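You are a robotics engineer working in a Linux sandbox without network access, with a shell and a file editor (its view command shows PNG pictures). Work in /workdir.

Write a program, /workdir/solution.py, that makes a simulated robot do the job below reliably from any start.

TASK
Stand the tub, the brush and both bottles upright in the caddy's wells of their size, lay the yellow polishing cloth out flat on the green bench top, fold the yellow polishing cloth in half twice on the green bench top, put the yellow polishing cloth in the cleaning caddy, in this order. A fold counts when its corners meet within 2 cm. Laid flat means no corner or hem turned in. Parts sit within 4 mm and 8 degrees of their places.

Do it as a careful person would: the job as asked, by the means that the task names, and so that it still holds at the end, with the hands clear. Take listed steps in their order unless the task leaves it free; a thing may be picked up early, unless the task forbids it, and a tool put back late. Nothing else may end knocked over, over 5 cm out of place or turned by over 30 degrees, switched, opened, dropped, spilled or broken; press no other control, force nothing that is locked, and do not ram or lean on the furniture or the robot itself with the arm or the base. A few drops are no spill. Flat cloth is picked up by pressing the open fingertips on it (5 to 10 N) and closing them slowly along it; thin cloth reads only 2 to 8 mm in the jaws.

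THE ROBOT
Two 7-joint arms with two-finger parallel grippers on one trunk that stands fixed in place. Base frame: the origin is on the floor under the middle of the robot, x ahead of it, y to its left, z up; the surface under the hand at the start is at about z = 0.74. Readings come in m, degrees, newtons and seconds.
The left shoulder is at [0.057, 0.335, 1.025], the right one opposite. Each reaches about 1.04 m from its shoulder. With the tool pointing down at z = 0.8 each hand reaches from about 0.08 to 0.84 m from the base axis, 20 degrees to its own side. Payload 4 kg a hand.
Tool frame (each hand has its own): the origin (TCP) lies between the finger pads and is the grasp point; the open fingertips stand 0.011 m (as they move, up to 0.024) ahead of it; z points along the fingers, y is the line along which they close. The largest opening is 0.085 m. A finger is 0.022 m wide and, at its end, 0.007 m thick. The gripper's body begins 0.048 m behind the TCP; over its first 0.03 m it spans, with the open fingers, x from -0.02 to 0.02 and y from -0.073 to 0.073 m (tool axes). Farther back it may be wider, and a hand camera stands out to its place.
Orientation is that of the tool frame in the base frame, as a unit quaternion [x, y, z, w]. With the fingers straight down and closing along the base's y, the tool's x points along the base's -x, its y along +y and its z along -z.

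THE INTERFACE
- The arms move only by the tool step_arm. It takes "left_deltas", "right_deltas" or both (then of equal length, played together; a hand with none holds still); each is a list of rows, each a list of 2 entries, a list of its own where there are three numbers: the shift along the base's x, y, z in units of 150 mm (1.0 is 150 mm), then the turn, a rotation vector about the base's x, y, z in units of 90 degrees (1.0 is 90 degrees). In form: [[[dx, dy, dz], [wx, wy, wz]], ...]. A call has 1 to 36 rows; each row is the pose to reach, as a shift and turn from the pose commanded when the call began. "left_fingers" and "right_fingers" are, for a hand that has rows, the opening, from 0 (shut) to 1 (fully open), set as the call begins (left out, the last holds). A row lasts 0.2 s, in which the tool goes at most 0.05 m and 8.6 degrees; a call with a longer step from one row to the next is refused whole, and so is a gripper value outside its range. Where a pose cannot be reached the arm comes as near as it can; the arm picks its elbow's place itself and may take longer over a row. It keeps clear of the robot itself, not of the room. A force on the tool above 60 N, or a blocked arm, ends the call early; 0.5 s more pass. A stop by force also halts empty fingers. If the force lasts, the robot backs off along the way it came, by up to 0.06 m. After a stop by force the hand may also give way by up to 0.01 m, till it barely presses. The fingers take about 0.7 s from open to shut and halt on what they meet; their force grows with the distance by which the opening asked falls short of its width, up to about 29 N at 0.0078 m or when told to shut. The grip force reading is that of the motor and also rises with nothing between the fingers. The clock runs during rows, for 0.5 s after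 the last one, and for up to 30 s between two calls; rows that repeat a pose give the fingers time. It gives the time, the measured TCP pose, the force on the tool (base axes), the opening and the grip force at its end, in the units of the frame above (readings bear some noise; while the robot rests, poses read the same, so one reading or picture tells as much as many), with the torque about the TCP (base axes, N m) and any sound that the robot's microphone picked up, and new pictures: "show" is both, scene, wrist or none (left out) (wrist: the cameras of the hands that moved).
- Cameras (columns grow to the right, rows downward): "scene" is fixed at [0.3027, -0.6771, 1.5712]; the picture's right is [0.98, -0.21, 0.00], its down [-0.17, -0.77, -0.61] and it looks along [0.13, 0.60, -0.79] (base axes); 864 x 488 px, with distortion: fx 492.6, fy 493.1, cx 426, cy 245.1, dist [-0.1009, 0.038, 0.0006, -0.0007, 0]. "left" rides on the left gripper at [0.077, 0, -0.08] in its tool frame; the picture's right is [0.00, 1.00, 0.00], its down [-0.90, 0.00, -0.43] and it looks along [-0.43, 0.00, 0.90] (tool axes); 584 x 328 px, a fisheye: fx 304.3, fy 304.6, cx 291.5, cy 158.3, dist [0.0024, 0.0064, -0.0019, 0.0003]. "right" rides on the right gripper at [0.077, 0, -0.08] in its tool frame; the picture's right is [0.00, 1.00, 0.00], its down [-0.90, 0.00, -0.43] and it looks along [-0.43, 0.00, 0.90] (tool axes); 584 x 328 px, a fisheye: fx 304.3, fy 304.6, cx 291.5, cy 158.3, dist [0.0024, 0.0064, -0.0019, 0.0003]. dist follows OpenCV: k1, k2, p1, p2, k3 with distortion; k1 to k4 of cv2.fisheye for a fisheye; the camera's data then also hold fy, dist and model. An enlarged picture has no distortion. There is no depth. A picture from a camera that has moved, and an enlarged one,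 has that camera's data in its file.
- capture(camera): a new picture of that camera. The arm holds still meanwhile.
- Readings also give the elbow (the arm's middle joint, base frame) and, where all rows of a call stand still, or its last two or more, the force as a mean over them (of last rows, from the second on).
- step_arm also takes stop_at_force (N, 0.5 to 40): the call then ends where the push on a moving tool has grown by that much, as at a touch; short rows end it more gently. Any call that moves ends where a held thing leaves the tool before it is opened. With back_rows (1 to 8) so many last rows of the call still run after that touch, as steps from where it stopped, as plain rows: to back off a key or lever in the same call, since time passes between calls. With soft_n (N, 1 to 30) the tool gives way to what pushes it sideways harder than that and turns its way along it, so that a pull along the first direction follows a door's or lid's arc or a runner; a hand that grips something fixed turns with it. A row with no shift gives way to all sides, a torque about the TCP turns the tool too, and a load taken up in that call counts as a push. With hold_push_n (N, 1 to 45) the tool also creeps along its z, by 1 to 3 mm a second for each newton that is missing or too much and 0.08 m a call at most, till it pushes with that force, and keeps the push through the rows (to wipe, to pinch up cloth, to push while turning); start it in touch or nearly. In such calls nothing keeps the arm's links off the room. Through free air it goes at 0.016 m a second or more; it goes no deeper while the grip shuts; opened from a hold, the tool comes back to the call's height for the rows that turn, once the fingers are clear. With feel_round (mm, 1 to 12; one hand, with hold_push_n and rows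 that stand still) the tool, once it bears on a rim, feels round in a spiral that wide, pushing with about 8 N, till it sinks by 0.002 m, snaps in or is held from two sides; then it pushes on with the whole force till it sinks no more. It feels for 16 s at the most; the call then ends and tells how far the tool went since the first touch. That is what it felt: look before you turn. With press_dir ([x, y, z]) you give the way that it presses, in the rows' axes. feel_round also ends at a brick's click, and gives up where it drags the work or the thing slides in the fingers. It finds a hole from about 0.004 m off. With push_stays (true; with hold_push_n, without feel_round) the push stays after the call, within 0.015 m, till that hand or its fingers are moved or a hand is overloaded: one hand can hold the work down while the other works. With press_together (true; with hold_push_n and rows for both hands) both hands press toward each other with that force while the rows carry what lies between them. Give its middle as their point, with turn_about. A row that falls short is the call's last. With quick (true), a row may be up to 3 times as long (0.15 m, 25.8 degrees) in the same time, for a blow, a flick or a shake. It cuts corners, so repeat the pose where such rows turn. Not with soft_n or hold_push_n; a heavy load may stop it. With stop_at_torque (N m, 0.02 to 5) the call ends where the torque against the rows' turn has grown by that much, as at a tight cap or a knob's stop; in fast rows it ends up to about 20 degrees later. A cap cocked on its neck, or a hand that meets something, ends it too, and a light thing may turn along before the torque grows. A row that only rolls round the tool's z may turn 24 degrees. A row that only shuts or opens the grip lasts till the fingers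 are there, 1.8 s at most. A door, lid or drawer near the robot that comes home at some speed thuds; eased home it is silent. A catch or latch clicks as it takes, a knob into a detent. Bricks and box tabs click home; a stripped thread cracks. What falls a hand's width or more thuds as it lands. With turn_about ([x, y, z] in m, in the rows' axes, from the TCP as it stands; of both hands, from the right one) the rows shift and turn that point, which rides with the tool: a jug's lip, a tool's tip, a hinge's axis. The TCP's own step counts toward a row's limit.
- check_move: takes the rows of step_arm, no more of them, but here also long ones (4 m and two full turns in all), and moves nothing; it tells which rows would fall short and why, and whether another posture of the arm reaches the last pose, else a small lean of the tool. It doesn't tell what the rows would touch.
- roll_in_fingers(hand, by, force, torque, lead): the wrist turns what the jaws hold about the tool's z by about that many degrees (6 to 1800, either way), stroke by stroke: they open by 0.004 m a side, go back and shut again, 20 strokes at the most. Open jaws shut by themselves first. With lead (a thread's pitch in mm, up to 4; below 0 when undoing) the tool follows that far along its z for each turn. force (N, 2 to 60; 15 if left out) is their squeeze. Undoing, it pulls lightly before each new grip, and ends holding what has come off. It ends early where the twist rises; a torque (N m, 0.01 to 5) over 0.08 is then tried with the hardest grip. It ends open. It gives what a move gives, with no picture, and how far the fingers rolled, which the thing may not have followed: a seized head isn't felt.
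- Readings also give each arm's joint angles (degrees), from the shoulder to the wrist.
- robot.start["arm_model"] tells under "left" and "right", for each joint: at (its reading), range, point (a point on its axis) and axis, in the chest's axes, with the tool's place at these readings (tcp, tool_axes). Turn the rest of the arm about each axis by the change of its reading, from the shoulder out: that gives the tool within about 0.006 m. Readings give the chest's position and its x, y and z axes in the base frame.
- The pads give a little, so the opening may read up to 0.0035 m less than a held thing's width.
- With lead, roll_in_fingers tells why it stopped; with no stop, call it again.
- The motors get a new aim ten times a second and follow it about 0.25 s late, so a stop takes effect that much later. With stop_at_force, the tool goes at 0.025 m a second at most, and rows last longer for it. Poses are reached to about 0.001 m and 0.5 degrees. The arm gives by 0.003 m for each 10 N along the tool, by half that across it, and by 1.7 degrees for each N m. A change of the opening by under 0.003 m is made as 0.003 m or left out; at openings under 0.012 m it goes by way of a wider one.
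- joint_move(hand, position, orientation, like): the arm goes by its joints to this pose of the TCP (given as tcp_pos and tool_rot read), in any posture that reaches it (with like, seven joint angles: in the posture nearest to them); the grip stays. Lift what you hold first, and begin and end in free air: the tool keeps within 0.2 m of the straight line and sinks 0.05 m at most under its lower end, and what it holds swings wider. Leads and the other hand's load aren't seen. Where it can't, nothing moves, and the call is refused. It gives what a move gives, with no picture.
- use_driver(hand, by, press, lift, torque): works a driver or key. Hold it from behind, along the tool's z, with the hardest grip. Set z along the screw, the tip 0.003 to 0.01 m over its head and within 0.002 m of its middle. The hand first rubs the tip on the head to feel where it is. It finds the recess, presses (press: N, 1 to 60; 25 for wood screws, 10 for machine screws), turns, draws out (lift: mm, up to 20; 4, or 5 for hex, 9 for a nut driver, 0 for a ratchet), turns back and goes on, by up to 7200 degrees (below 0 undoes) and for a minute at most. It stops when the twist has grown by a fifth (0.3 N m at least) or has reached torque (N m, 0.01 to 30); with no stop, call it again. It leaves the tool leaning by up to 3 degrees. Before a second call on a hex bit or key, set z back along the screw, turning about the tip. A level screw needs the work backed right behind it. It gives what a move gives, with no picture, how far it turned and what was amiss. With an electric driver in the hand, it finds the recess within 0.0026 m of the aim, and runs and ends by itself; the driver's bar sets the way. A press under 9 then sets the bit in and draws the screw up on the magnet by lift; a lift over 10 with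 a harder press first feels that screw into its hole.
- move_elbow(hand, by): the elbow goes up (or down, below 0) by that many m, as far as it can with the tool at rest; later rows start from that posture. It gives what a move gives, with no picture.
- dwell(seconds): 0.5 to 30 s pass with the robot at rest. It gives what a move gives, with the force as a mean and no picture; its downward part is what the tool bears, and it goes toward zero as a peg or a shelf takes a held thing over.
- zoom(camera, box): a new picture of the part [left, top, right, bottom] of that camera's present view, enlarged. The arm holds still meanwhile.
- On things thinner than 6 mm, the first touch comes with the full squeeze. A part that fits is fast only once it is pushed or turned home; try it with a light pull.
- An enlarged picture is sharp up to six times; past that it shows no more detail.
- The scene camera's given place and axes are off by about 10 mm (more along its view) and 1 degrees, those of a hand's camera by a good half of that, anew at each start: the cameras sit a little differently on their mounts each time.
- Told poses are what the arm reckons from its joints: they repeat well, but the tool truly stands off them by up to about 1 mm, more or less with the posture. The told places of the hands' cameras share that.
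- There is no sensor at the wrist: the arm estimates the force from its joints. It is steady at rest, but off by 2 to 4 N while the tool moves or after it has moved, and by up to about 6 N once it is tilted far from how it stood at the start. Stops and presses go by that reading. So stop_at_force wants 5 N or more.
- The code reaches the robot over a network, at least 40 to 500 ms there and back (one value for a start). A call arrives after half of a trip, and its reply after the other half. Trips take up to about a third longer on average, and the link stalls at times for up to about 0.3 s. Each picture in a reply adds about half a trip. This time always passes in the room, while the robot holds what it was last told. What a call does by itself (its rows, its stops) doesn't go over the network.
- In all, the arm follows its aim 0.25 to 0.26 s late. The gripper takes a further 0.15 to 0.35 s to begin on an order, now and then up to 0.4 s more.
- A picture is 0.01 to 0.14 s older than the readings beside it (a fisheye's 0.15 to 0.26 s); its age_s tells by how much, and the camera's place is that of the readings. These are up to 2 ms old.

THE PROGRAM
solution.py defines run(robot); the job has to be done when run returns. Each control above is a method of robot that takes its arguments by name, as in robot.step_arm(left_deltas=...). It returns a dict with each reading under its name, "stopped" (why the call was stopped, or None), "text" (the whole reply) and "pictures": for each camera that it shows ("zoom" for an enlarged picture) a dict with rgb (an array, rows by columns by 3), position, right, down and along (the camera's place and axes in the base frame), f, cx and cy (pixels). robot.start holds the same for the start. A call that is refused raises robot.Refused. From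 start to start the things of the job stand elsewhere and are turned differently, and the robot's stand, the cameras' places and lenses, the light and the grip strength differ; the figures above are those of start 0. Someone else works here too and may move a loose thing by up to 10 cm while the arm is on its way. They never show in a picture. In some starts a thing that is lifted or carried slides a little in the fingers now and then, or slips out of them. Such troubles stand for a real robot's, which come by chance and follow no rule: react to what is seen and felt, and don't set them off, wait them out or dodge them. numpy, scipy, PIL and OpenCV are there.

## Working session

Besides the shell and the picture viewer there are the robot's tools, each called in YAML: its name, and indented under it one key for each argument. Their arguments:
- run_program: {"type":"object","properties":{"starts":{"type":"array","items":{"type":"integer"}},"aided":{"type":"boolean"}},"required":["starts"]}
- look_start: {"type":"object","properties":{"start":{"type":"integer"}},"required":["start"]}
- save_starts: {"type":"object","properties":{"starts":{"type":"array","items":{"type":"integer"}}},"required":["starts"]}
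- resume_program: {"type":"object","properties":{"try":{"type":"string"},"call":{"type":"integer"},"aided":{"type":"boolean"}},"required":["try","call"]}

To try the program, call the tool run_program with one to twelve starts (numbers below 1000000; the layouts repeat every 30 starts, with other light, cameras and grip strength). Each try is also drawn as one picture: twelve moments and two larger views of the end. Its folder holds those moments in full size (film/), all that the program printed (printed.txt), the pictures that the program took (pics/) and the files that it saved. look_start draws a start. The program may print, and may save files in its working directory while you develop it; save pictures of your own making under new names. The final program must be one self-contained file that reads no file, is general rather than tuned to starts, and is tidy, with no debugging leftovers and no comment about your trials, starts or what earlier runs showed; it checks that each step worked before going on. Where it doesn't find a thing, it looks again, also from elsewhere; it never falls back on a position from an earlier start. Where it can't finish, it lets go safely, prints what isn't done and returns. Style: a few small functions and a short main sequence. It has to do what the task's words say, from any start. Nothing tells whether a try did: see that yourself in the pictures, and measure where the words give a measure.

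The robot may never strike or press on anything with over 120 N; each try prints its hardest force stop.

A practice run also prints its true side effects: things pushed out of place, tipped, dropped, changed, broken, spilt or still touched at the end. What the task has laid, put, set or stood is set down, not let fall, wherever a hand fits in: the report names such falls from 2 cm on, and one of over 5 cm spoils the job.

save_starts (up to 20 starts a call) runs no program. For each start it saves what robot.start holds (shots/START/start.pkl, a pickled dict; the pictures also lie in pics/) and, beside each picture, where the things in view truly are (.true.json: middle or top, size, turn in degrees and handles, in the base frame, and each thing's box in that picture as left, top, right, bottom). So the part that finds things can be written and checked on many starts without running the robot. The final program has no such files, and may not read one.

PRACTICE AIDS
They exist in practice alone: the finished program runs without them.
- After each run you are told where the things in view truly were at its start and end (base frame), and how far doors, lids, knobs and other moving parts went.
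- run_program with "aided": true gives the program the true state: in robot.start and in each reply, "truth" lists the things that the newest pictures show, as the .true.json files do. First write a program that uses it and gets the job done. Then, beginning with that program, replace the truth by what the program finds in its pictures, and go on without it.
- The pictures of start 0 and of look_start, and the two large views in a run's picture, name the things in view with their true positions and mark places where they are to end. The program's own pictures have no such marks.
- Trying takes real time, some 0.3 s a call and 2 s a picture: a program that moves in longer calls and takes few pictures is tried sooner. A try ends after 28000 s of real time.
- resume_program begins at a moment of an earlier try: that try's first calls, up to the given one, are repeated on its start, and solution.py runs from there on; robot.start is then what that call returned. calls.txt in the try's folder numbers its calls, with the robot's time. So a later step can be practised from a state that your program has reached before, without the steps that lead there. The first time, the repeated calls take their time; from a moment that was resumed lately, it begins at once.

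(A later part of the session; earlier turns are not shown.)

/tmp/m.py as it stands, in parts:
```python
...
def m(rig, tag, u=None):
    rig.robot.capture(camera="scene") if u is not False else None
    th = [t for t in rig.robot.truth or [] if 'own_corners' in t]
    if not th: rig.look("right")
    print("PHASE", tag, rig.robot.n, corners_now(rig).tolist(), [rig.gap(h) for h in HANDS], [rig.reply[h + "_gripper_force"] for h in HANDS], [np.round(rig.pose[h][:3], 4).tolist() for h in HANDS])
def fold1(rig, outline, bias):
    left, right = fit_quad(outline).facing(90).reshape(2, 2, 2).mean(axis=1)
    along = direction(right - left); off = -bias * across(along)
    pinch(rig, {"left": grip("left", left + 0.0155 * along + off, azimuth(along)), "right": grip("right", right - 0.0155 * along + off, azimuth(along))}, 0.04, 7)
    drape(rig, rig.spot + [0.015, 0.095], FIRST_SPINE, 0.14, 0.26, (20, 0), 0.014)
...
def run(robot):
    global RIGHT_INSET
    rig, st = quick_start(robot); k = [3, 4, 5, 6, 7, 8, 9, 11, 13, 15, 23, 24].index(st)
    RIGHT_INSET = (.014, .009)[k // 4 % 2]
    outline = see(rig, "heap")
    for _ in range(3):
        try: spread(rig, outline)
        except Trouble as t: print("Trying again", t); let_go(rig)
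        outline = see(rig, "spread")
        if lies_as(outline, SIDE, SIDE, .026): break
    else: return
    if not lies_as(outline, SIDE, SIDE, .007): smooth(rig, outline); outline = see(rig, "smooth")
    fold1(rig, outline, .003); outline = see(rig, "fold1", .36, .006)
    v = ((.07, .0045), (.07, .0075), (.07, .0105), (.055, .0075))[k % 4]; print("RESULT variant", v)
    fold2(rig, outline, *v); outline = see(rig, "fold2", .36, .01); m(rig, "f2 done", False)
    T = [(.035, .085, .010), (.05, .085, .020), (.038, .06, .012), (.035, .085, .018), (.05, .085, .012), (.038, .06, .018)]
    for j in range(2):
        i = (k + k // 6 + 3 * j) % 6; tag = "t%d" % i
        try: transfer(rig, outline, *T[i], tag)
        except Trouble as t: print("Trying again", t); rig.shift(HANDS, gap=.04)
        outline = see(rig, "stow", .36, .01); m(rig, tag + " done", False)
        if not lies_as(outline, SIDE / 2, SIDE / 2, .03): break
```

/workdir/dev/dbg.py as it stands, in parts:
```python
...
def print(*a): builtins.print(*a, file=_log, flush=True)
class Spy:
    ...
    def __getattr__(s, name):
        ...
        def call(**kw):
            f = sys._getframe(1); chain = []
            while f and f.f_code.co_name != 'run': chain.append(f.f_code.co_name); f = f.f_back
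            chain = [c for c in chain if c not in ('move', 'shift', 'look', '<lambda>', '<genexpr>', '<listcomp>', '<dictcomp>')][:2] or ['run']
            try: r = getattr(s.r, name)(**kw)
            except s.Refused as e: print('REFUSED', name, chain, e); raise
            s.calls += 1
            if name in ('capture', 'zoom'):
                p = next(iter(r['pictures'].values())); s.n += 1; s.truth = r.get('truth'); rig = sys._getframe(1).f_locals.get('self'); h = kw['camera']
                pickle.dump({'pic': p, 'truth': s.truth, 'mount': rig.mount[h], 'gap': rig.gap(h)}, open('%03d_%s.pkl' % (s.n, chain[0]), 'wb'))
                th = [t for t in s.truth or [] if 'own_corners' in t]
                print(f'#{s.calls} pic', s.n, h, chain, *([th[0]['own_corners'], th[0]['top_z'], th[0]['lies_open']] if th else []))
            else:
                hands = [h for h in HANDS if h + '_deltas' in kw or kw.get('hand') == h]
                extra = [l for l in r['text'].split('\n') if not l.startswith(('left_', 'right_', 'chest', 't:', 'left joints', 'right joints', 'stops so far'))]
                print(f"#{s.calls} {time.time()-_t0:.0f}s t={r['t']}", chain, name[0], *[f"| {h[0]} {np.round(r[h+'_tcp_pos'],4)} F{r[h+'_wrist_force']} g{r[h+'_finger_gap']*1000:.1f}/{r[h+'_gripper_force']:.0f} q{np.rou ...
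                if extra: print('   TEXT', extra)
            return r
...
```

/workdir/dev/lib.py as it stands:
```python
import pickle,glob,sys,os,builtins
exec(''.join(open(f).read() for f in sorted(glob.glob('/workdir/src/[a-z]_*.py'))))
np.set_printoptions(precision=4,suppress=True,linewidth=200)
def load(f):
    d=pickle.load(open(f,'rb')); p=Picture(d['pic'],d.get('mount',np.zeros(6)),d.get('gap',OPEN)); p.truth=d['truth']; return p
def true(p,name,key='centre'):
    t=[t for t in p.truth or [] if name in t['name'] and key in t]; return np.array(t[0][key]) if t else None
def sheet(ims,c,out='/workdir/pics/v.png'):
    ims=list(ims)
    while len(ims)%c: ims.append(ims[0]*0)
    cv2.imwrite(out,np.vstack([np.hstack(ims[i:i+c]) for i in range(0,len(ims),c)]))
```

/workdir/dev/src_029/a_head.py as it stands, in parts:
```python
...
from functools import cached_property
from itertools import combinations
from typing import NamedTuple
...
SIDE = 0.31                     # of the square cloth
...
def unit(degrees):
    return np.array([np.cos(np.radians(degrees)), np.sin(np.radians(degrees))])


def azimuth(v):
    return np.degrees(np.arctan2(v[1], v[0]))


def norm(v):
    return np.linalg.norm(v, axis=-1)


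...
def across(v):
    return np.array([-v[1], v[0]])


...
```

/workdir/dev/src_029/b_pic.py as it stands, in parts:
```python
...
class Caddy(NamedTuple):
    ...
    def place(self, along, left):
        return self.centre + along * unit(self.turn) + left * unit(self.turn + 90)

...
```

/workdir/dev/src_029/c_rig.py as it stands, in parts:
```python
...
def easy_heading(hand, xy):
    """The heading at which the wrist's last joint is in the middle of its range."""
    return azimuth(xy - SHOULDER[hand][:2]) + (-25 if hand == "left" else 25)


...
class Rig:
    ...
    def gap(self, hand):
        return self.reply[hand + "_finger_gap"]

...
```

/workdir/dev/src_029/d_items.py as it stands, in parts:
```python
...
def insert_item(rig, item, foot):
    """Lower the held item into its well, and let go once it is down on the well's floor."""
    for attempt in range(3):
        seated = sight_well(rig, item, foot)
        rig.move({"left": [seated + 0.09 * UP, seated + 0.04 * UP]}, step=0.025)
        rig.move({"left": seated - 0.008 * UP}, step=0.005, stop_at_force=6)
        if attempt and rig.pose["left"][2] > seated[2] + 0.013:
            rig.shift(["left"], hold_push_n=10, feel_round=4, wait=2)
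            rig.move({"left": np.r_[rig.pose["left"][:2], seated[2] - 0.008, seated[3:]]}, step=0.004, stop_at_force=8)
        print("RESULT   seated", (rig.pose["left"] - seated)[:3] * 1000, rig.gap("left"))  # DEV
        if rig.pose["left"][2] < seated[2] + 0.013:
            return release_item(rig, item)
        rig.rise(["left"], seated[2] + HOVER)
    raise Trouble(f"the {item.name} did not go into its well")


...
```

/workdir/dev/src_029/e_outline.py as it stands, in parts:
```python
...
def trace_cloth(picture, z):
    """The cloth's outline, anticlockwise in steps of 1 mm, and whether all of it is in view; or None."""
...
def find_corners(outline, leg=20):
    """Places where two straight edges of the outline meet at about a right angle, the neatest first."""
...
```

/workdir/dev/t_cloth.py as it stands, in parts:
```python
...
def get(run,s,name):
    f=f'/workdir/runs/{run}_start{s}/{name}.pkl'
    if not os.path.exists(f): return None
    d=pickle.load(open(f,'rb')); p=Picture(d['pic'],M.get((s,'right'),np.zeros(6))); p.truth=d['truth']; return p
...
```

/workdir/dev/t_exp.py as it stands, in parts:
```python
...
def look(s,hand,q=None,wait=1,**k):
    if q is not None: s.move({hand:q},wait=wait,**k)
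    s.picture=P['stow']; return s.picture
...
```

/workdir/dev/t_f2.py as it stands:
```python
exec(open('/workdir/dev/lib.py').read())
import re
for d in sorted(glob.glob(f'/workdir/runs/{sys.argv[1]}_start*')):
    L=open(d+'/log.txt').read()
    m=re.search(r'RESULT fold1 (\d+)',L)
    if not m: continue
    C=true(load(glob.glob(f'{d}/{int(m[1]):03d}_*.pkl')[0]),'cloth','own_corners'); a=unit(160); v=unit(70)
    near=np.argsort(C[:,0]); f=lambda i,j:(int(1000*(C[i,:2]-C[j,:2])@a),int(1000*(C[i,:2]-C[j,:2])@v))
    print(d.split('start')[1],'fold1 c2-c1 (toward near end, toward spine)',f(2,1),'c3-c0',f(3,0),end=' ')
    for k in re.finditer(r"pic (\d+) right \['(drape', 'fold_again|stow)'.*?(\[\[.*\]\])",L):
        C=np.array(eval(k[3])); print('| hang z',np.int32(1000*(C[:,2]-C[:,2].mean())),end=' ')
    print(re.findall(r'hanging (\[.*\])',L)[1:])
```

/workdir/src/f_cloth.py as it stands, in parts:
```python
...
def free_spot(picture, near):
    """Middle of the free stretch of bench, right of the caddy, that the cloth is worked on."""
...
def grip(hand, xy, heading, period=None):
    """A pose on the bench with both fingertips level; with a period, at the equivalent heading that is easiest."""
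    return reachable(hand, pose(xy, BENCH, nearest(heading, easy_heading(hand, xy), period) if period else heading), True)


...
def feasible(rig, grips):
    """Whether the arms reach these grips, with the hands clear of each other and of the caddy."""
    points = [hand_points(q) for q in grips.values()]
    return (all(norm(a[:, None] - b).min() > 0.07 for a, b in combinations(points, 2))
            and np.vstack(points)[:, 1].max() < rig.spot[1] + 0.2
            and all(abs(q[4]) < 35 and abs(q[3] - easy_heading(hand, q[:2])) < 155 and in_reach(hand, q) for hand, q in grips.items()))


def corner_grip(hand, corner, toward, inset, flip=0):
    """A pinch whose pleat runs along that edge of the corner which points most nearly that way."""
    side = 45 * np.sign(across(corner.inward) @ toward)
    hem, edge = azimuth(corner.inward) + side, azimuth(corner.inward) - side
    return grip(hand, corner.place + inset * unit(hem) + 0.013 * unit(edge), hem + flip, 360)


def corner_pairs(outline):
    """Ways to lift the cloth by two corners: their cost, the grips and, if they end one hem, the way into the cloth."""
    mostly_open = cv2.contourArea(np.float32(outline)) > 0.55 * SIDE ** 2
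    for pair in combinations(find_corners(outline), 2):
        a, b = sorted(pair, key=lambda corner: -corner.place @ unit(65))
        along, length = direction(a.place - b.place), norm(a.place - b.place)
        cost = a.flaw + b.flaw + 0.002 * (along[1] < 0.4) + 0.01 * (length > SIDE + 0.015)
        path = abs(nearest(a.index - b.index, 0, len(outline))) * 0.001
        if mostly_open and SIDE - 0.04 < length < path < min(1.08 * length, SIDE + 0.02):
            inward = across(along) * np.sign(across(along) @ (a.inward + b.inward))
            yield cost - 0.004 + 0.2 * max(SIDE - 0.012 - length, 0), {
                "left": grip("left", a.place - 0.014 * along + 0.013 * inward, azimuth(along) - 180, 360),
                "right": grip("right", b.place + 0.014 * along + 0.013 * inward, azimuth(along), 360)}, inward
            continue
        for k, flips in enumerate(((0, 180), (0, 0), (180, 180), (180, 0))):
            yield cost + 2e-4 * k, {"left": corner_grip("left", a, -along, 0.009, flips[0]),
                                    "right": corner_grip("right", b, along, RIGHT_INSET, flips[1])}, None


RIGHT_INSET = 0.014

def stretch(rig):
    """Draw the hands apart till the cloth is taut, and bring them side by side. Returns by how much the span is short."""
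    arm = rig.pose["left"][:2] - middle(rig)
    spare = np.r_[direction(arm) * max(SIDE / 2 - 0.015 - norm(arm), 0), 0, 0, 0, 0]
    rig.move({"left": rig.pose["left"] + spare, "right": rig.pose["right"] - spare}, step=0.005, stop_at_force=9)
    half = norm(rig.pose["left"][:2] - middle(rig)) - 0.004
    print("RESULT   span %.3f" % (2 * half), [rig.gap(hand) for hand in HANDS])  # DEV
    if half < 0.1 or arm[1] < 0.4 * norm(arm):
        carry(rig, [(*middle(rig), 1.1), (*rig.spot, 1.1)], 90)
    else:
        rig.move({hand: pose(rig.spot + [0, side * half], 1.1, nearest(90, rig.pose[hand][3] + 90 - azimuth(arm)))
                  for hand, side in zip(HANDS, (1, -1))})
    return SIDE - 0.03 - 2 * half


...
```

```bash
cd /workdir; for s in 6 9 4; do echo == $s; grep -v "^#.* pic" runs/030_start$s/log.txt | sed -n 4,17p | cut -c1-235; done; python3 dev/t_f2.py 030 | cut -c1-90
```

```text
== 6
#4 20s t=18.8 ['search', 'survey'] s | r [ 0.44   -0.2     1.2196] F[2.0,-0.5,1.7] g85.1/0 q[-26,4,-54,75,11,87,-26]
RESULT heap 1 [177 220 209  49] [29 20 20 20] TRUE open 0.25 top 0.803 edges [125, 94, 188, 138] diag [157, 213] z [0, 0, 0, 0]
RESULT   grips [ 0.49  -0.165] [0.416, -0.239, 0.74, 10.94, 0.0, 0.0] [0.492, -0.342, 0.74, -38.955, 0.0, 0.0] None
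#6 33s t=25.7 ['pinch', 'spread'] s | l [ 0.4159 -0.2389  0.7675] F[-0.6,0.3,-1.6] g40.3/0 q[51,67,-19,48,19,68,-77] | r [ 0.4915 -0.3423  0.7671] F[2.1,-0.4,2.2] g40.3/0 q[-20,44,-27,108,33,35,-68]
#7 39s t=27.1 ['pinch', 'spread'] s | l [ 0.4165 -0.2401  0.7639] F[-1.9,2.2,7.6] g41.3/1 q[52,67,-19,48,19,68,-77] | r [ 0.4917 -0.3424  0.764 ] F[0.7,2.2,4.4] g40.3/0 q[-19,44,-26,109,33,35,-68]
#8 62s t=32.8 ['pinch', 'spread'] s | l [ 0.4176 -0.2395  0.7656] F[0.0,3.0,7.3] g2.9/20 q[52,67,-19,48,19,67,-78] | r [ 0.4923 -0.3423  0.7657] F[0.7,0.0,7.0] g3.2/4 q[-20,44,-27,108,33,35,-67]
#9 68s t=33.8 ['pinch', 'spread'] s | l [ 0.4157 -0.2398  0.7718] F[-1.2,1.8,-2.7] g2.9/19 q[52,66,-19,48,19,68,-77] | r [ 0.4913 -0.3422  0.7745] F[0.4,0.8,3.5] g2.9/3 q[-20,43,-28,108,32,37,-66]
RESULT   pinched [0.0029, 0.0029]
#10 83s t=37.2 ['carry', 'spread'] s | l [ 0.4524 -0.1126  1.1242] F[-1.2,0.8,-1.8] g2.9/19 q[42,41,-21,34,14,102,-65] | r [ 0.5273 -0.2154  1.1243] F[2.6,-0.8,1.5] g2.9/3 q[-7,28,-39,61,17,96,-66]
#11 99s t=41.2 ['stretch', 'spread'] s | l [ 0.4063 -0.0507  1.1237] F[-0.9,0.5,-1.5] g2.9/20 q[34,28,-25,59,12,92,-66] | r [ 0.5733 -0.2782  1.1239] F[1.5,1.2,2.3] g0.0/16 q[-11,33,-37,52,19,100,-57]
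   TEXT ['stopped in row 16 (right hand): the held thing left the tool; the commanded pose is now the measured one']
RESULT   span 0.273 [0.0029, 0.0]
#12 116s t=45.6 ['stretch', 'spread'] s | l [ 0.4902 -0.0284  1.1245] F[0.0,0.9,-2.1] g2.9/20 q[27,41,-40,38,26,106,38] | r [ 0.49   -0.3015  1.1241] F[2.2,0.5,-0.3] g0.0/16 q[-14,18,-26,72,8,91,-101]
#13 140s t=51.0 ['carry', 'drag'] s | l [ 0.6331 -0.0325  0.7854] F[-1.8,1.1,-1.3] g2.9/20 q[22,69,-35,44,34,74,44] | r [ 0.6327 -0.3051  0.7857] F[1.5,1.8,2.4] g0.0/16 q[-8,53,-20,77,20,54,-106]
== 9
#4 21s t=19.3 ['search', 'survey'] s | r [ 0.4403 -0.2003  1.2198] F[0.9,1.2,-0.7] g85.1/0 q[-24,3,-52,75,10,87,-26]
RESULT heap 1 [180 221 209  45] [27 27 21 20] TRUE open 0.25 top 0.803 edges [125, 94, 188, 138] diag [157, 213] z [0, 0, 0, 0]
RESULT   grips [ 0.49  -0.195] [0.364, -0.239, 0.74, 9.442, 0.0, 0.0] [0.443, -0.347, 0.74, -43.625, 0.0, 0.0] None
#6 32s t=24.9 ['pinch', 'spread'] s | l [ 0.3649 -0.2394  0.7664] F[0.4,-1.8,1.7] g40.0/0 q[54,64,-20,56,20,64,-82] | r [ 0.4421 -0.3464  0.7669] F[0.8,-1.2,-0.2] g40.7/0 q[-20,40,-24,118,32,29,-72]
#7 37s t=26.4 ['pinch', 'spread'] s | l [ 0.3647 -0.2398  0.764 ] F[0.3,-0.6,6.0] g40.3/1 q[54,64,-20,56,20,64,-82] | r [ 0.4438 -0.3459  0.7639] F[-0.4,-0.6,7.8] g41.1/1 q[-20,40,-24,118,33,28,-72]
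#8 60s t=32.0 ['pinch', 'spread'] s | l [ 0.3653 -0.2403  0.766 ] F[1.5,-1.3,7.3] g2.2/35 q[54,64,-20,56,20,64,-82] | r [ 0.4436 -0.3469  0.7658] F[1.7,-2.4,6.6] g3.7/6 q[-20,40,-24,118,32,28,-72]
#9 65s t=32.8 ['pinch', 'spread'] s | l [ 0.3645 -0.2389  0.7734] F[1.1,-1.3,0.9] g2.2/34 q[54,63,-20,55,20,65,-82] | r [ 0.4426 -0.3465  0.7741] F[0.9,-2.1,-2.0] g3.0/4 q[-20,39,-25,118,31,30,-71]
RESULT   pinched [0.0022, 0.003]
#10 78s t=35.6 ['carry', 'spread'] s | l [ 0.4502 -0.1399  1.1244] F[0.9,-0.7,-2.3] g2.2/35 q[44,41,-21,34,15,99,-66] | r [ 0.5281 -0.2487  1.1242] F[0.7,-0.5,-1.2] g3.0/4 q[-12,27,-39,62,17,96,-66]
#11 91s t=39.3 ['stretch', 'spread'] s | l [ 0.4066 -0.0792  1.1247] F[-0.3,0.2,-1.2] g2.2/35 q[36,28,-25,58,12,89,-68] | r [ 0.5716 -0.3096  1.1243] F[0.4,1.5,-2.0] g0.0/28 q[-15,32,-37,53,19,99,-58]
   TEXT ['stopped in row 15 (right hand): the held thing left the tool; the commanded pose is now the measured one']
RESULT   span 0.272 [0.0022, 0.0]
#12 109s t=43.7 ['stretch', 'spread'] s | l [ 0.4897 -0.0583  1.1235] F[1.4,-2.1,0.5] g2.2/35 q[31,43,-38,34,27,107,38] | r [ 0.4902 -0.3312  1.1243] F[-0.3,0.2,0.0] g0.0/28 q[-19,18,-27,73,8,91,-97]
#13 133s t=49.1 ['carry', 'drag'] s | l [ 0.6329 -0.0628  0.7867] F[-0.8,-1.1,0.2] g2.2/36 q[26,72,-34,37,33,77,44] | r [ 0.6336 -0.3345  0.7859] F[-1.9,-0.7,-2.2] g0.0/28 q[-11,53,-20,76,20,54,-104]
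== 4
#4 21s t=19.0 ['search', 'survey'] s | r [ 0.4405 -0.2001  1.2203] F[0.6,0.4,1.0] g85.1/0 q[-24,4,-52,75,10,87,-26]
#6 26s t=22.5 ['swing', 'survey'] j | r [ 0.3427 -0.3632  1.2207] F[1.1,1.2,1.4] g85.1/0 q[-16,-15,-3,89,-5,89,12]
#7 28s t=24.1 ['search', 'survey'] s | r [ 0.3427 -0.3631  1.2206] F[0.2,0.7,1.3] g85.1/0 q[-16,-15,-4,89,-5,89,12]
RESULT heap 2 [169 222 219  47] [23 29 23 20] TRUE open 0.25 top 0.803 edges [125, 94, 188, 138] diag [157, 213] z [0, 0, 0, 0]
RESULT   grips [ 0.49 -0.29] [0.313, -0.34, 0.74, 9.043, 20.5, 0.0] [0.388, -0.444, 0.74, -43.89, 0.0, 0.0] None
#9 39s t=30.7 ['pinch', 'spread'] s | l [ 0.3073 -0.3169  0.9321] F[-0.7,0.3,-0.8] g40.3/0 q[72,59,-23,37,40,86,-96] | r [ 0.3874 -0.4438  0.9266] F[-1.1,0.3,2.1] g39.5/0 q[-47,18,-35,114,13,52,-38]
   TEXT ['left hand out of reach, approached as far as the arm can: row 20 (row 20: the arm would meet the other arm; short by 0.023 m and 3.0 degrees)']
Trying again a pose was out of reach
#10 41s t=31.6 ['let_go'] s | l [ 0.3076 -0.3167  0.9323] F[0.5,1.4,-0.8] g40.3/0 q[71,59,-23,38,40,85,-96] | r [ 0.3877 -0.4438  0.9267] F[-0.7,0.7,1.8] g39.5/0 q[-47,18,-35,114,13,52,-38]
#11 42s t=32.4 ['rise', 'survey'] s | l [ 0.3078 -0.317   0.9521] F[0.6,0.7,0.1] g40.3/0 q[72,59,-23,35,40,88,-94] | r [ 0.3877 -0.4438  0.9538] F[-1.2,0.2,-0.1] g39.5/0 q[-48,15,-36,111,11,57,-36]
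#12 49s t=38.9 ['swing', 'park'] j | l [0.4496 0.5006 1.0443] F[1.7,-1.4,1.4] g40.3/0 q[-35,17,-15,87,5,76,19]
#13 53s t=41.3 ['swing', 'survey'] j | r [ 0.4397 -0.29    1.2206] F[1.5,0.2,1.4] g39.5/0 q[-20,-2,-27,79,1,86,-6]
#14 54s t=42.7 ['search', 'survey'] s | r [ 0.4407 -0.2899  1.2207] F[0.0,-0.2,0.8] g85.1/0 q[-20,-2,-26,78,1,86,-6]
#16 58s t=44.8 ['swing', 'survey'] j | r [ 0.3424 -0.3628  1.2204] F[0.9,1.0,0.5] g85.1/0 q[-16,-15,-4,89,-5,89,12]
11 fold1 c2-c1 (toward near end, toward spine) (2, -15) c3-c0 (4, -7) []
13 fold1 c2-c1 (toward near end, toward spine) (2, 5) c3-c0 (3, 10) []
15 fold1 c2-c1 (toward near end, toward spine) (3, 0) c3-c0 (4, 8) []
23 fold1 c2-c1 (toward near end, toward spine) (3, 1) c3-c0 (3, 4) []
24 fold1 c2-c1 (toward near end, toward spine) (-1, 2) c3-c0 (2, 5) []
3 fold1 c2-c1 (toward near end, toward spine) (2, 2) c3-c0 (3, 8) []
5 fold1 c2-c1 (toward near end, toward spine) (3, 1) c3-c0 (3, 7) []
7 fold1 c2-c1 (toward near end, toward spine) (3, 3) c3-c0 (4, 7) []
8 fold1 c2-c1 (toward near end, toward spine) (3, 0) c3-c0 (4, 3) []
```

```bash
cd /workdir
python3 - <<'E'
p='/workdir/src/f_cloth.py'; s=open(p).read()
a=s.index('def corner_grip'); b=s.index('def corner_pairs')
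s=s[:a]+'''def corner_grips(hand, corner, toward):
    """Pinches whose pleats run along an edge of the corner, and their costs; best is the edge that points that way."""
    for k, side in enumerate(np.array([45, -45]) * np.sign(across(corner.inward) @ toward)):
        hem, edge = azimuth(corner.inward) + side, azimuth(corner.inward) - side
        for flip in (0, 180):
            q = grip(hand, corner.place + 0.009 * unit(hem) + 0.013 * unit(edge), hem + flip + 180 * (hand == "right"), 360)
            yield 0.002 * k + 1e-6 * flip + 2e-4 * abs(q[4]), q


'''+s[b:]
a=s.index('        for k, flips in enumerate'); b=s.index('def stretch')
s=s[:a]+'''        for (left_cost, left), (right_cost, right) in product(corner_grips("left", a, -along), corner_grips("right", b, along)):
            yield cost + left_cost + right_cost, {"left": left, "right": right}, None


'''+s[b:]
s=s.replace("max(SIDE / 2 - 0.015 - norm(arm), 0)","max(0.4 * SIDE - norm(arm), 0)").replace("stop_at_force=9","stop_at_force=6")
open(p,'w').write(s)
p='/workdir/src/a_head.py'; s=open(p).read().replace("import combinations","import combinations, product"); open(p,'w').write(s)
p='/workdir/dev/dbg.py'; s=open(p).read()
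s=s.replace("                pickle.dump({'pic': p, 'truth': s.truth, 'mount': rig.mount[h], 'gap': rig.gap(h)},","                pickle.dump({'pic': p, 'truth': s.truth, 'mount': rig.mount[h] if rig else None, 'gap': rig.gap(h) if rig else None},")
open(p,'w').write(s)
p='/workdir/dev/e19.py'; s=open(p).read()
s=s.replace("    global RIGHT_INSET\n","").replace("    RIGHT_INSET = (.014, .009)[k // 4 % 2]\n","").replace("fold1(rig, outline, .003)","fold1(rig, outline, 0)")
s=s.replace('''    if not th: rig.look("right")
''','''    if not th: rig.look("right")
    if not [t for t in rig.robot.truth or [] if 'own_corners' in t]: return
''')
open(p,'w').write(s)
E
cat dev/known.py dev/e19.py > /tmp/m.py; dev/build.sh /tmp/m.py
cat > dev/t_pairs.py <<'E'
exec(open('/workdir/dev/lib.py').read())
class R: pass
for f in sys.argv[1:]:
    P=load(f); o=trace_cloth(P,.743)[0]; rig=R(); rig.spot=free_spot(P,np.array([.49,-.2]))
    opts=sorted([x for x in corner_pairs(o) if feasible(rig,x[1])],key=lambda x:x[0])
    print(f.split('start')[1],rig.spot,[(round(c,4),np.round(g['left'][[0,1,3,4]],3).tolist(),np.round(g['right'][[0,1,3,4]],3).tolist(),i is not None) for c,g,i in opts[:1]])
E
python3 dev/t_pairs.py runs/030_start4/002_search.pkl runs/030_start7/002_search.pkl runs/030_start15/002_search.pkl runs/030_start24/002_search.pkl runs/030_start3/001_search.pkl; python3 dev/t_exp.py dev/e19.py 2>&1 | tail -2 | cut -c1-200
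python3 - <<'E'
import glob,json,collections
c=collections.Counter()
for f in glob.glob('/workdir/shots/*/pics/*scene.true.json')+glob.glob('/workdir/shots/*/*scene.true.json'):
    t=json.load(open(f)); t=t if isinstance(t,list) else t.get('things',t)
    for x in t:
        if 'own_corners' in x: c[tuple(round(v,2) for v in x['own_corners'][2][:2])]+=1
print(sorted(c.items()))
E
sed -n '/^class Picture/,/^def /p' src/b_pic.py | head -80
```

```text
4/002_search.pkl [ 0.49  -0.285] [(np.float64(0.0041), [0.323, -0.273, -95.83, 0.0], [0.391, -0.448, -43.89, 0.0], False)]
7/002_search.pkl [ 0.49 -0.18] [(np.float64(0.0023), [0.314, -0.24, 9.732, 0.0], [0.393, -0.346, -39.298, 0.0], False)]
15/002_search.pkl [ 0.49  -0.235] [(np.float64(0.0026), [0.364, -0.29, 10.463, 0.0], [0.443, -0.396, -40.478, 0.0], False)]
24/002_search.pkl [ 0.49  -0.295] [(np.float64(0.0045), [0.409, -0.287, -59.716, 1.5], [0.492, -0.447, -42.008, 0.0], False)]
3/001_search.pkl [ 0.49  -0.175] [(np.float64(0.0023), [0.412, -0.238, 9.667, 0.0], [0.491, -0.345, -39.951, 0.0], False)]
PHASE t3 done 0 [[0.0, 0.0, 0.0], [0.0, 0.0, 0.0], [0.0, 0.0, 0.0], [0.0, 0.0, 0.0]] [0.0851, 0.0851] [0.0, 0.1] [[0.45, 0.5, 1.02], [0.4474, -0.235, 1.1977]]
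time 113.60000000000001 {'pinch': np.float64(0.043), 'carry': np.float64(0.046), 'rise': np.float64(0.046), 'fold2': np.float64(0.046), 'transfer': np.float64(0.047)}
[((0.3, -0.35), 2), ((0.3, -0.3), 2), ((0.3, -0.25), 4), ((0.3, -0.2), 1), ((0.35, -0.35), 1), ((0.35, -0.3), 2), ((0.35, -0.25), 4), ((0.35, -0.15), 1), ((0.41, -0.35), 2), ((0.41, -0.3), 3), ((0.41, -0.25), 4), ((0.41, -0.2), 3), ((0.46, -0.25), 1)]
class Picture:
    """A hand camera's picture, colour-balanced on the bench, with its mount's error taken out."""

    def __init__(self, raw, mount=np.zeros(6), gap=OPEN):
        self.raw = raw
        told = np.array([raw["right"], raw["down"], raw["along"]]).T
        self.position = raw["position"] + told @ mount[:3]
        self.axes = told @ Rotation.from_rotvec(mount[3:]).as_matrix()
        self.matrix = np.array([[raw["f"], 0, raw["cx"]], [0, raw["fy"], raw["cy"]], [0, 0, 1]])
        self.dist = np.array(raw["dist"], float)
        self.gap = gap

    @cached_property
    def rgb(self):
        rgb = cv2.GaussianBlur(self.raw["rgb"], (0, 0), 0.7)
        hsv = cv2.cvtColor(rgb, cv2.COLOR_RGB2HSV)
        bench = cv2.inRange(hsv, (33, 30, 90), (68, 90, 255)) > 0
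        gain = COLOURS["bench"] / np.median(rgb[bench], axis=0) if bench.sum() > 2000 else 1
        return (rgb * gain).astype(np.float32)

    @cached_property
    def labels(self):
        tints = np.diff(np.log(self.rgb + 8))[:, :, None] - np.diff(np.log(np.array(list(COLOURS.values())) + 8))
        return norm(tints).argmin(axis=2)

    def mask(self, colour):
        """1 where that is the nearest of the known colours."""
        return (self.labels == list(COLOURS).index(colour)) * self.clear

    @cached_property
    def clear(self):
        """1 where the fingers hide nothing."""
        rows, columns = np.indices(self.rgb.shape[:2])
        beyond_pad = np.abs(columns - self.raw["cx"]) - 1200 * self.gap
        finger = (rows > 198) & (beyond_pad > -14) & (beyond_pad < 38 + 1.2 * np.maximum(rows - 228, 0))
        return np.float32(~finger & ((rows < 272) | (beyond_pad < -14)))

    @cached_property
    def over_bench(self):
        """1 within the bench top's outline."""
        bench = cv2.findNonZero(cv2.erode(self.mask("bench"), np.ones((9, 9))))
        inside = np.zeros_like(self.clear)
        if bench is not None:
            cv2.fillConvexPoly(inside, cv2.convexHull(bench), 1)
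        return cv2.dilate(inside, np.ones((31, 31)))

    def pixel(self, points):
        q = (points - self.position) @ self.axes
        off = norm(q[..., :2]) + 1e-12
        angle = np.arctan2(off, q[..., 2])
        bent = angle * (1 + sum(k * angle ** (2 * n + 2) for n, k in enumerate(self.dist)))
        return q[..., :2] * (bent / off)[..., None] * np.diag(self.matrix)[:2] + self.matrix[:2, 2]

    def ray(self, pixels):
        pixels = np.asarray(pixels, float)
        flat = cv2.fisheye.undistortPoints(pixels.reshape(-1, 1, 2), self.matrix, self.dist)[:, 0]
        return (np.c_[flat, np.ones(len(flat))] @ self.axes.T).reshape(*pixels.shape[:-1], 3)

    def on_level(self, pixels, z):
        ray = self.ray(pixels)
        return self.position[:2] + ray[..., :2] * (z - self.position[2]) / ray[..., 2:]

    def sample(self, image, xy, z):
        """The image's values at a 2-D array of points on the level z."""
        uv = self.pixel(np.dstack([xy, np.full(xy.shape[:2], z)])).astype(np.float32)
        return cv2.remap(image, uv[..., 0], uv[..., 1], cv2.INTER_LINEAR)


def grid(centre, half, step):
```

```bash
cd /workdir; cat > /tmp/t.py <<'E'
exec(open('/workdir/dev/lib.py').read())
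for c2 in [(.305,-.354),(.305,-.304),(.305,-.254),(.355,-.354),(.355,-.304),(.405,-.354),(.405,-.304),(.455,-.254)]:
    xy=np.array(c2)+[.007,.015]; print(c2,[ (h,grip('left',xy,h,360)[4]) for h in (9,-81,-171)], easy_heading('left',xy).round())
for f in ['runs/030_start4/002_search.pkl','runs/030_start24/002_search.pkl','runs/030_start3/001_search.pkl','runs/030_start7/002_search.pkl']:
    o=trace_cloth(load(f),.743)[0]; print([(c.place.round(3).tolist(),round(c.flaw*1000,1),int(azimuth(c.inward))) for c in find_corners(o)])
E
python3 /tmp/t.py; grep grips runs/030_start24/log.txt | head -1
```

```text
(0.305, -0.354) [(9, np.float64(17.5)), (-81, np.float64(2.9999999999999996)), (-171, np.float64(-17.499999999999996))] -94.0
(0.305, -0.304) [(9, np.float64(0.0)), (-81, np.float64(0.0)), (-171, np.float64(0.0))] -93.0
(0.305, -0.254) [(9, np.float64(0.0)), (-81, np.float64(0.0)), (-171, np.float64(0.0))] -91.0
(0.355, -0.354) [(9, np.float64(0.0)), (-81, np.float64(6.000000000000001)), (-171, np.float64(0.0))] -91.0
(0.355, -0.304) [(9, np.float64(0.0)), (-81, np.float64(0.0)), (-171, np.float64(0.0))] -89.0
(0.405, -0.354) [(9, np.float64(0.0)), (-81, np.float64(10.5)), (-171, np.float64(0.0))] -87.0
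(0.405, -0.304) [(9, np.float64(6.0)), (-81, np.float64(2.5000000000000004)), (-171, np.float64(-5.999999999999999))] -85.0
(0.455, -0.254) [(9, np.float64(0.0)), (-81, np.float64(0.0)), (-171, np.float64(0.0))] -80.0
[([0.306, -0.354], np.float64(1.1), 54), ([0.389, -0.463], np.float64(1.1), 91), ([0.471, -0.272], np.float64(1.5), -160), ([0.352, -0.439], np.float64(2.0), 25), ([0.481, -0.371], np.float64(2.0), 118), ([0.486, -0.312], np.float64(2.7), -162), ([0.311, -0.262], np.float64(3.0), -50), ([0.295, -0.287], np.float64(3.6), -13), ([0.434, -0.427], np.float64(4.3), 152), ([0.367, -0.27], np.float64(4.3), -133), ([0.345, -0.39], np.float64(7.2), 8)]
[([0.49, -0.463], np.float64(1.2), 92), ([0.405, -0.355], np.float64(1.2), 53), ([0.57, -0.269], np.float64(1.6), -155), ([0.58, -0.371], np.float64(2.0), 116), ([0.452, -0.439], np.float64(2.2), 25), ([0.585, -0.311], np.float64(2.8), -161), ([0.393, -0.285], np.float64(3.1), -14), ([0.412, -0.262], np.float64(3.7), -57), ([0.535, -0.426], np.float64(4.3), 154), ([0.465, -0.27], np.float64(4.4), -132), ([0.444, -0.39], np.float64(6.6), 9)]
[([0.405, -0.252], np.float64(1.0), 54), ([0.49, -0.361], np.float64(1.4), 95), ([0.57, -0.168], np.float64(1.6), -157), ([0.452, -0.337], np.float64(1.7), 26), ([0.581, -0.271], np.float64(1.9), 120), ([0.408, -0.166], np.float64(1.9), -42), ([0.585, -0.21], np.float64(2.8), -161), ([0.534, -0.325], np.float64(4.1), 154), ([0.463, -0.168], np.float64(4.4), -128), ([0.395, -0.193], np.float64(4.5), -10), ([0.446, -0.295], np.float64(7.2), 7)]
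[([0.307, -0.254], np.float64(1.1), 54), ([0.392, -0.362], np.float64(1.2), 95), ([0.472, -0.169], np.float64(1.5), -160), ([0.308, -0.167], np.float64(1.7), -30), ([0.482, -0.269], np.float64(1.9), 119), ([0.353, -0.338], np.float64(2.0), 26), ([0.486, -0.21], np.float64(2.7), -160), ([0.436, -0.324], np.float64(4.2), 155), ([0.295, -0.192], np.float64(4.4), -17), ([0.366, -0.168], np.float64(4.5), -132), ([0.346, -0.295], np.float64(7.1), 7)]
RESULT   grips [ 0.49  -0.295] [0.409, -0.287, 0.74, -59.716, 1.5, -0.0] [0.488, -0.444, 0.74, -42.008, 0.0, 0.0] None
```

```bash
cd /workdir; sed -i 's/yield 0.002 \* k + 1e-6 \* flip + 2e-4 \* abs(q\[4\]), q/yield 4e-4 * k + 1e-6 * flip + 5e-5 * abs(q[4]), q/' src/f_cloth.py; cat dev/known.py dev/e19.py > /tmp/m.py; dev/build.sh /tmp/m.py; python3 dev/t_pairs.py runs/030_start{4,7,15,24,23}/002_search.pkl runs/030_start{3,5,6}/001_search.pkl;  python3 dev/t_exp.py dev/e19.py 2>&1 | tail -1 | cut -c1-200; tail -22 solution.py | head -14
```

```text
4/002_search.pkl [ 0.49  -0.285] [(np.float64(0.003), [0.317, -0.343, -80.957, 4.0], [0.391, -0.448, -43.89, 0.0], False)]
7/002_search.pkl [ 0.49 -0.18] [(np.float64(0.0023), [0.314, -0.24, 9.732, 0.0], [0.393, -0.346, -39.298, 0.0], False)]
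15/002_search.pkl [ 0.49  -0.235] [(np.float64(0.0026), [0.364, -0.29, 10.463, 0.0], [0.443, -0.396, -40.478, 0.0], False)]
24/002_search.pkl [ 0.49  -0.295] [(np.float64(0.0035), [0.417, -0.345, -81.167, 11.5], [0.492, -0.447, -42.008, 0.0], False)]
23/002_search.pkl [ 0.49  -0.075] [(np.float64(-0.0015), [0.42, 0.076, -94.194, 0.0], [0.399, -0.206, 85.806, 0.0], True)]
3/001_search.pkl [ 0.49  -0.175] [(np.float64(0.0023), [0.412, -0.238, 9.667, 0.0], [0.491, -0.345, -39.951, 0.0], False)]
5/001_search.pkl [ 0.49 -0.18] [(np.float64(0.0022), [0.414, -0.24, 9.581, 0.0], [0.493, -0.347, -43.463, 0.0], False)]
6/001_search.pkl [ 0.49  -0.165] [(np.float64(0.0023), [0.416, -0.239, 10.94, 0.0], [0.496, -0.345, -38.955, 0.0], False)]
time 113.60000000000001 {'pinch': np.float64(0.043), 'carry': np.float64(0.046), 'rise': np.float64(0.046), 'fold2': np.float64(0.046), 'transfer': np.float64(0.047)}
            while f and f.f_code.co_name != 'run': chain.append(f.f_code.co_name); f = f.f_back
            chain = [c for c in chain if c not in ('move', 'shift', 'look', '<lambda>', '<genexpr>', '<listcomp>', '<dictcomp>')][:2] or ['run']
            try: r = getattr(s.r, name)(**kw)
            except s.Refused as e: print('REFUSED', name, chain, e); raise
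            s.calls += 1
            if name in ('capture', 'zoom'):
                p = next(iter(r['pictures'].values())); s.n += 1; s.truth = r.get('truth'); rig = sys._getframe(1).f_locals.get('self'); h = kw['camera']
                pickle.dump({'pic': p, 'truth': s.truth, 'mount': rig.mount[h] if rig else None, 'gap': rig.gap(h) if rig else None}, open('%03d_%s.pkl' % (s.n, chain[0]), 'wb'))
                th = [t for t in s.truth or [] if 'own_corners' in t]
                print(f'#{s.calls} pic', s.n, h, chain, *([th[0]['own_corners'], th[0]['top_z'], th[0]['lies_open']] if th else []))
            else:
                hands = [h for h in HANDS if h + '_deltas' in kw or kw.get('hand') == h]
                extra = [l for l in r['text'].split('\n') if not l.startswith(('left_', 'right_', 'chest', 't:', 'left joints', 'right joints', 'stops so far'))]
                print(f"#{s.calls} {time.time()-_t0:.0f}s t={r['t']}", chain, name[0], *[f"| {h[0]} {np.round(r[h+'_tcp_pos'],4)} F{r[h+'_wrist_force']} g{r[h+'_finger_gap']*1000:.1f}/{r[h+'_gripper_force']:.0f} q{np.round(r[h+'_joint angles']).astype(int).tolist()}".replace(', ', ',') for h in hands])
```

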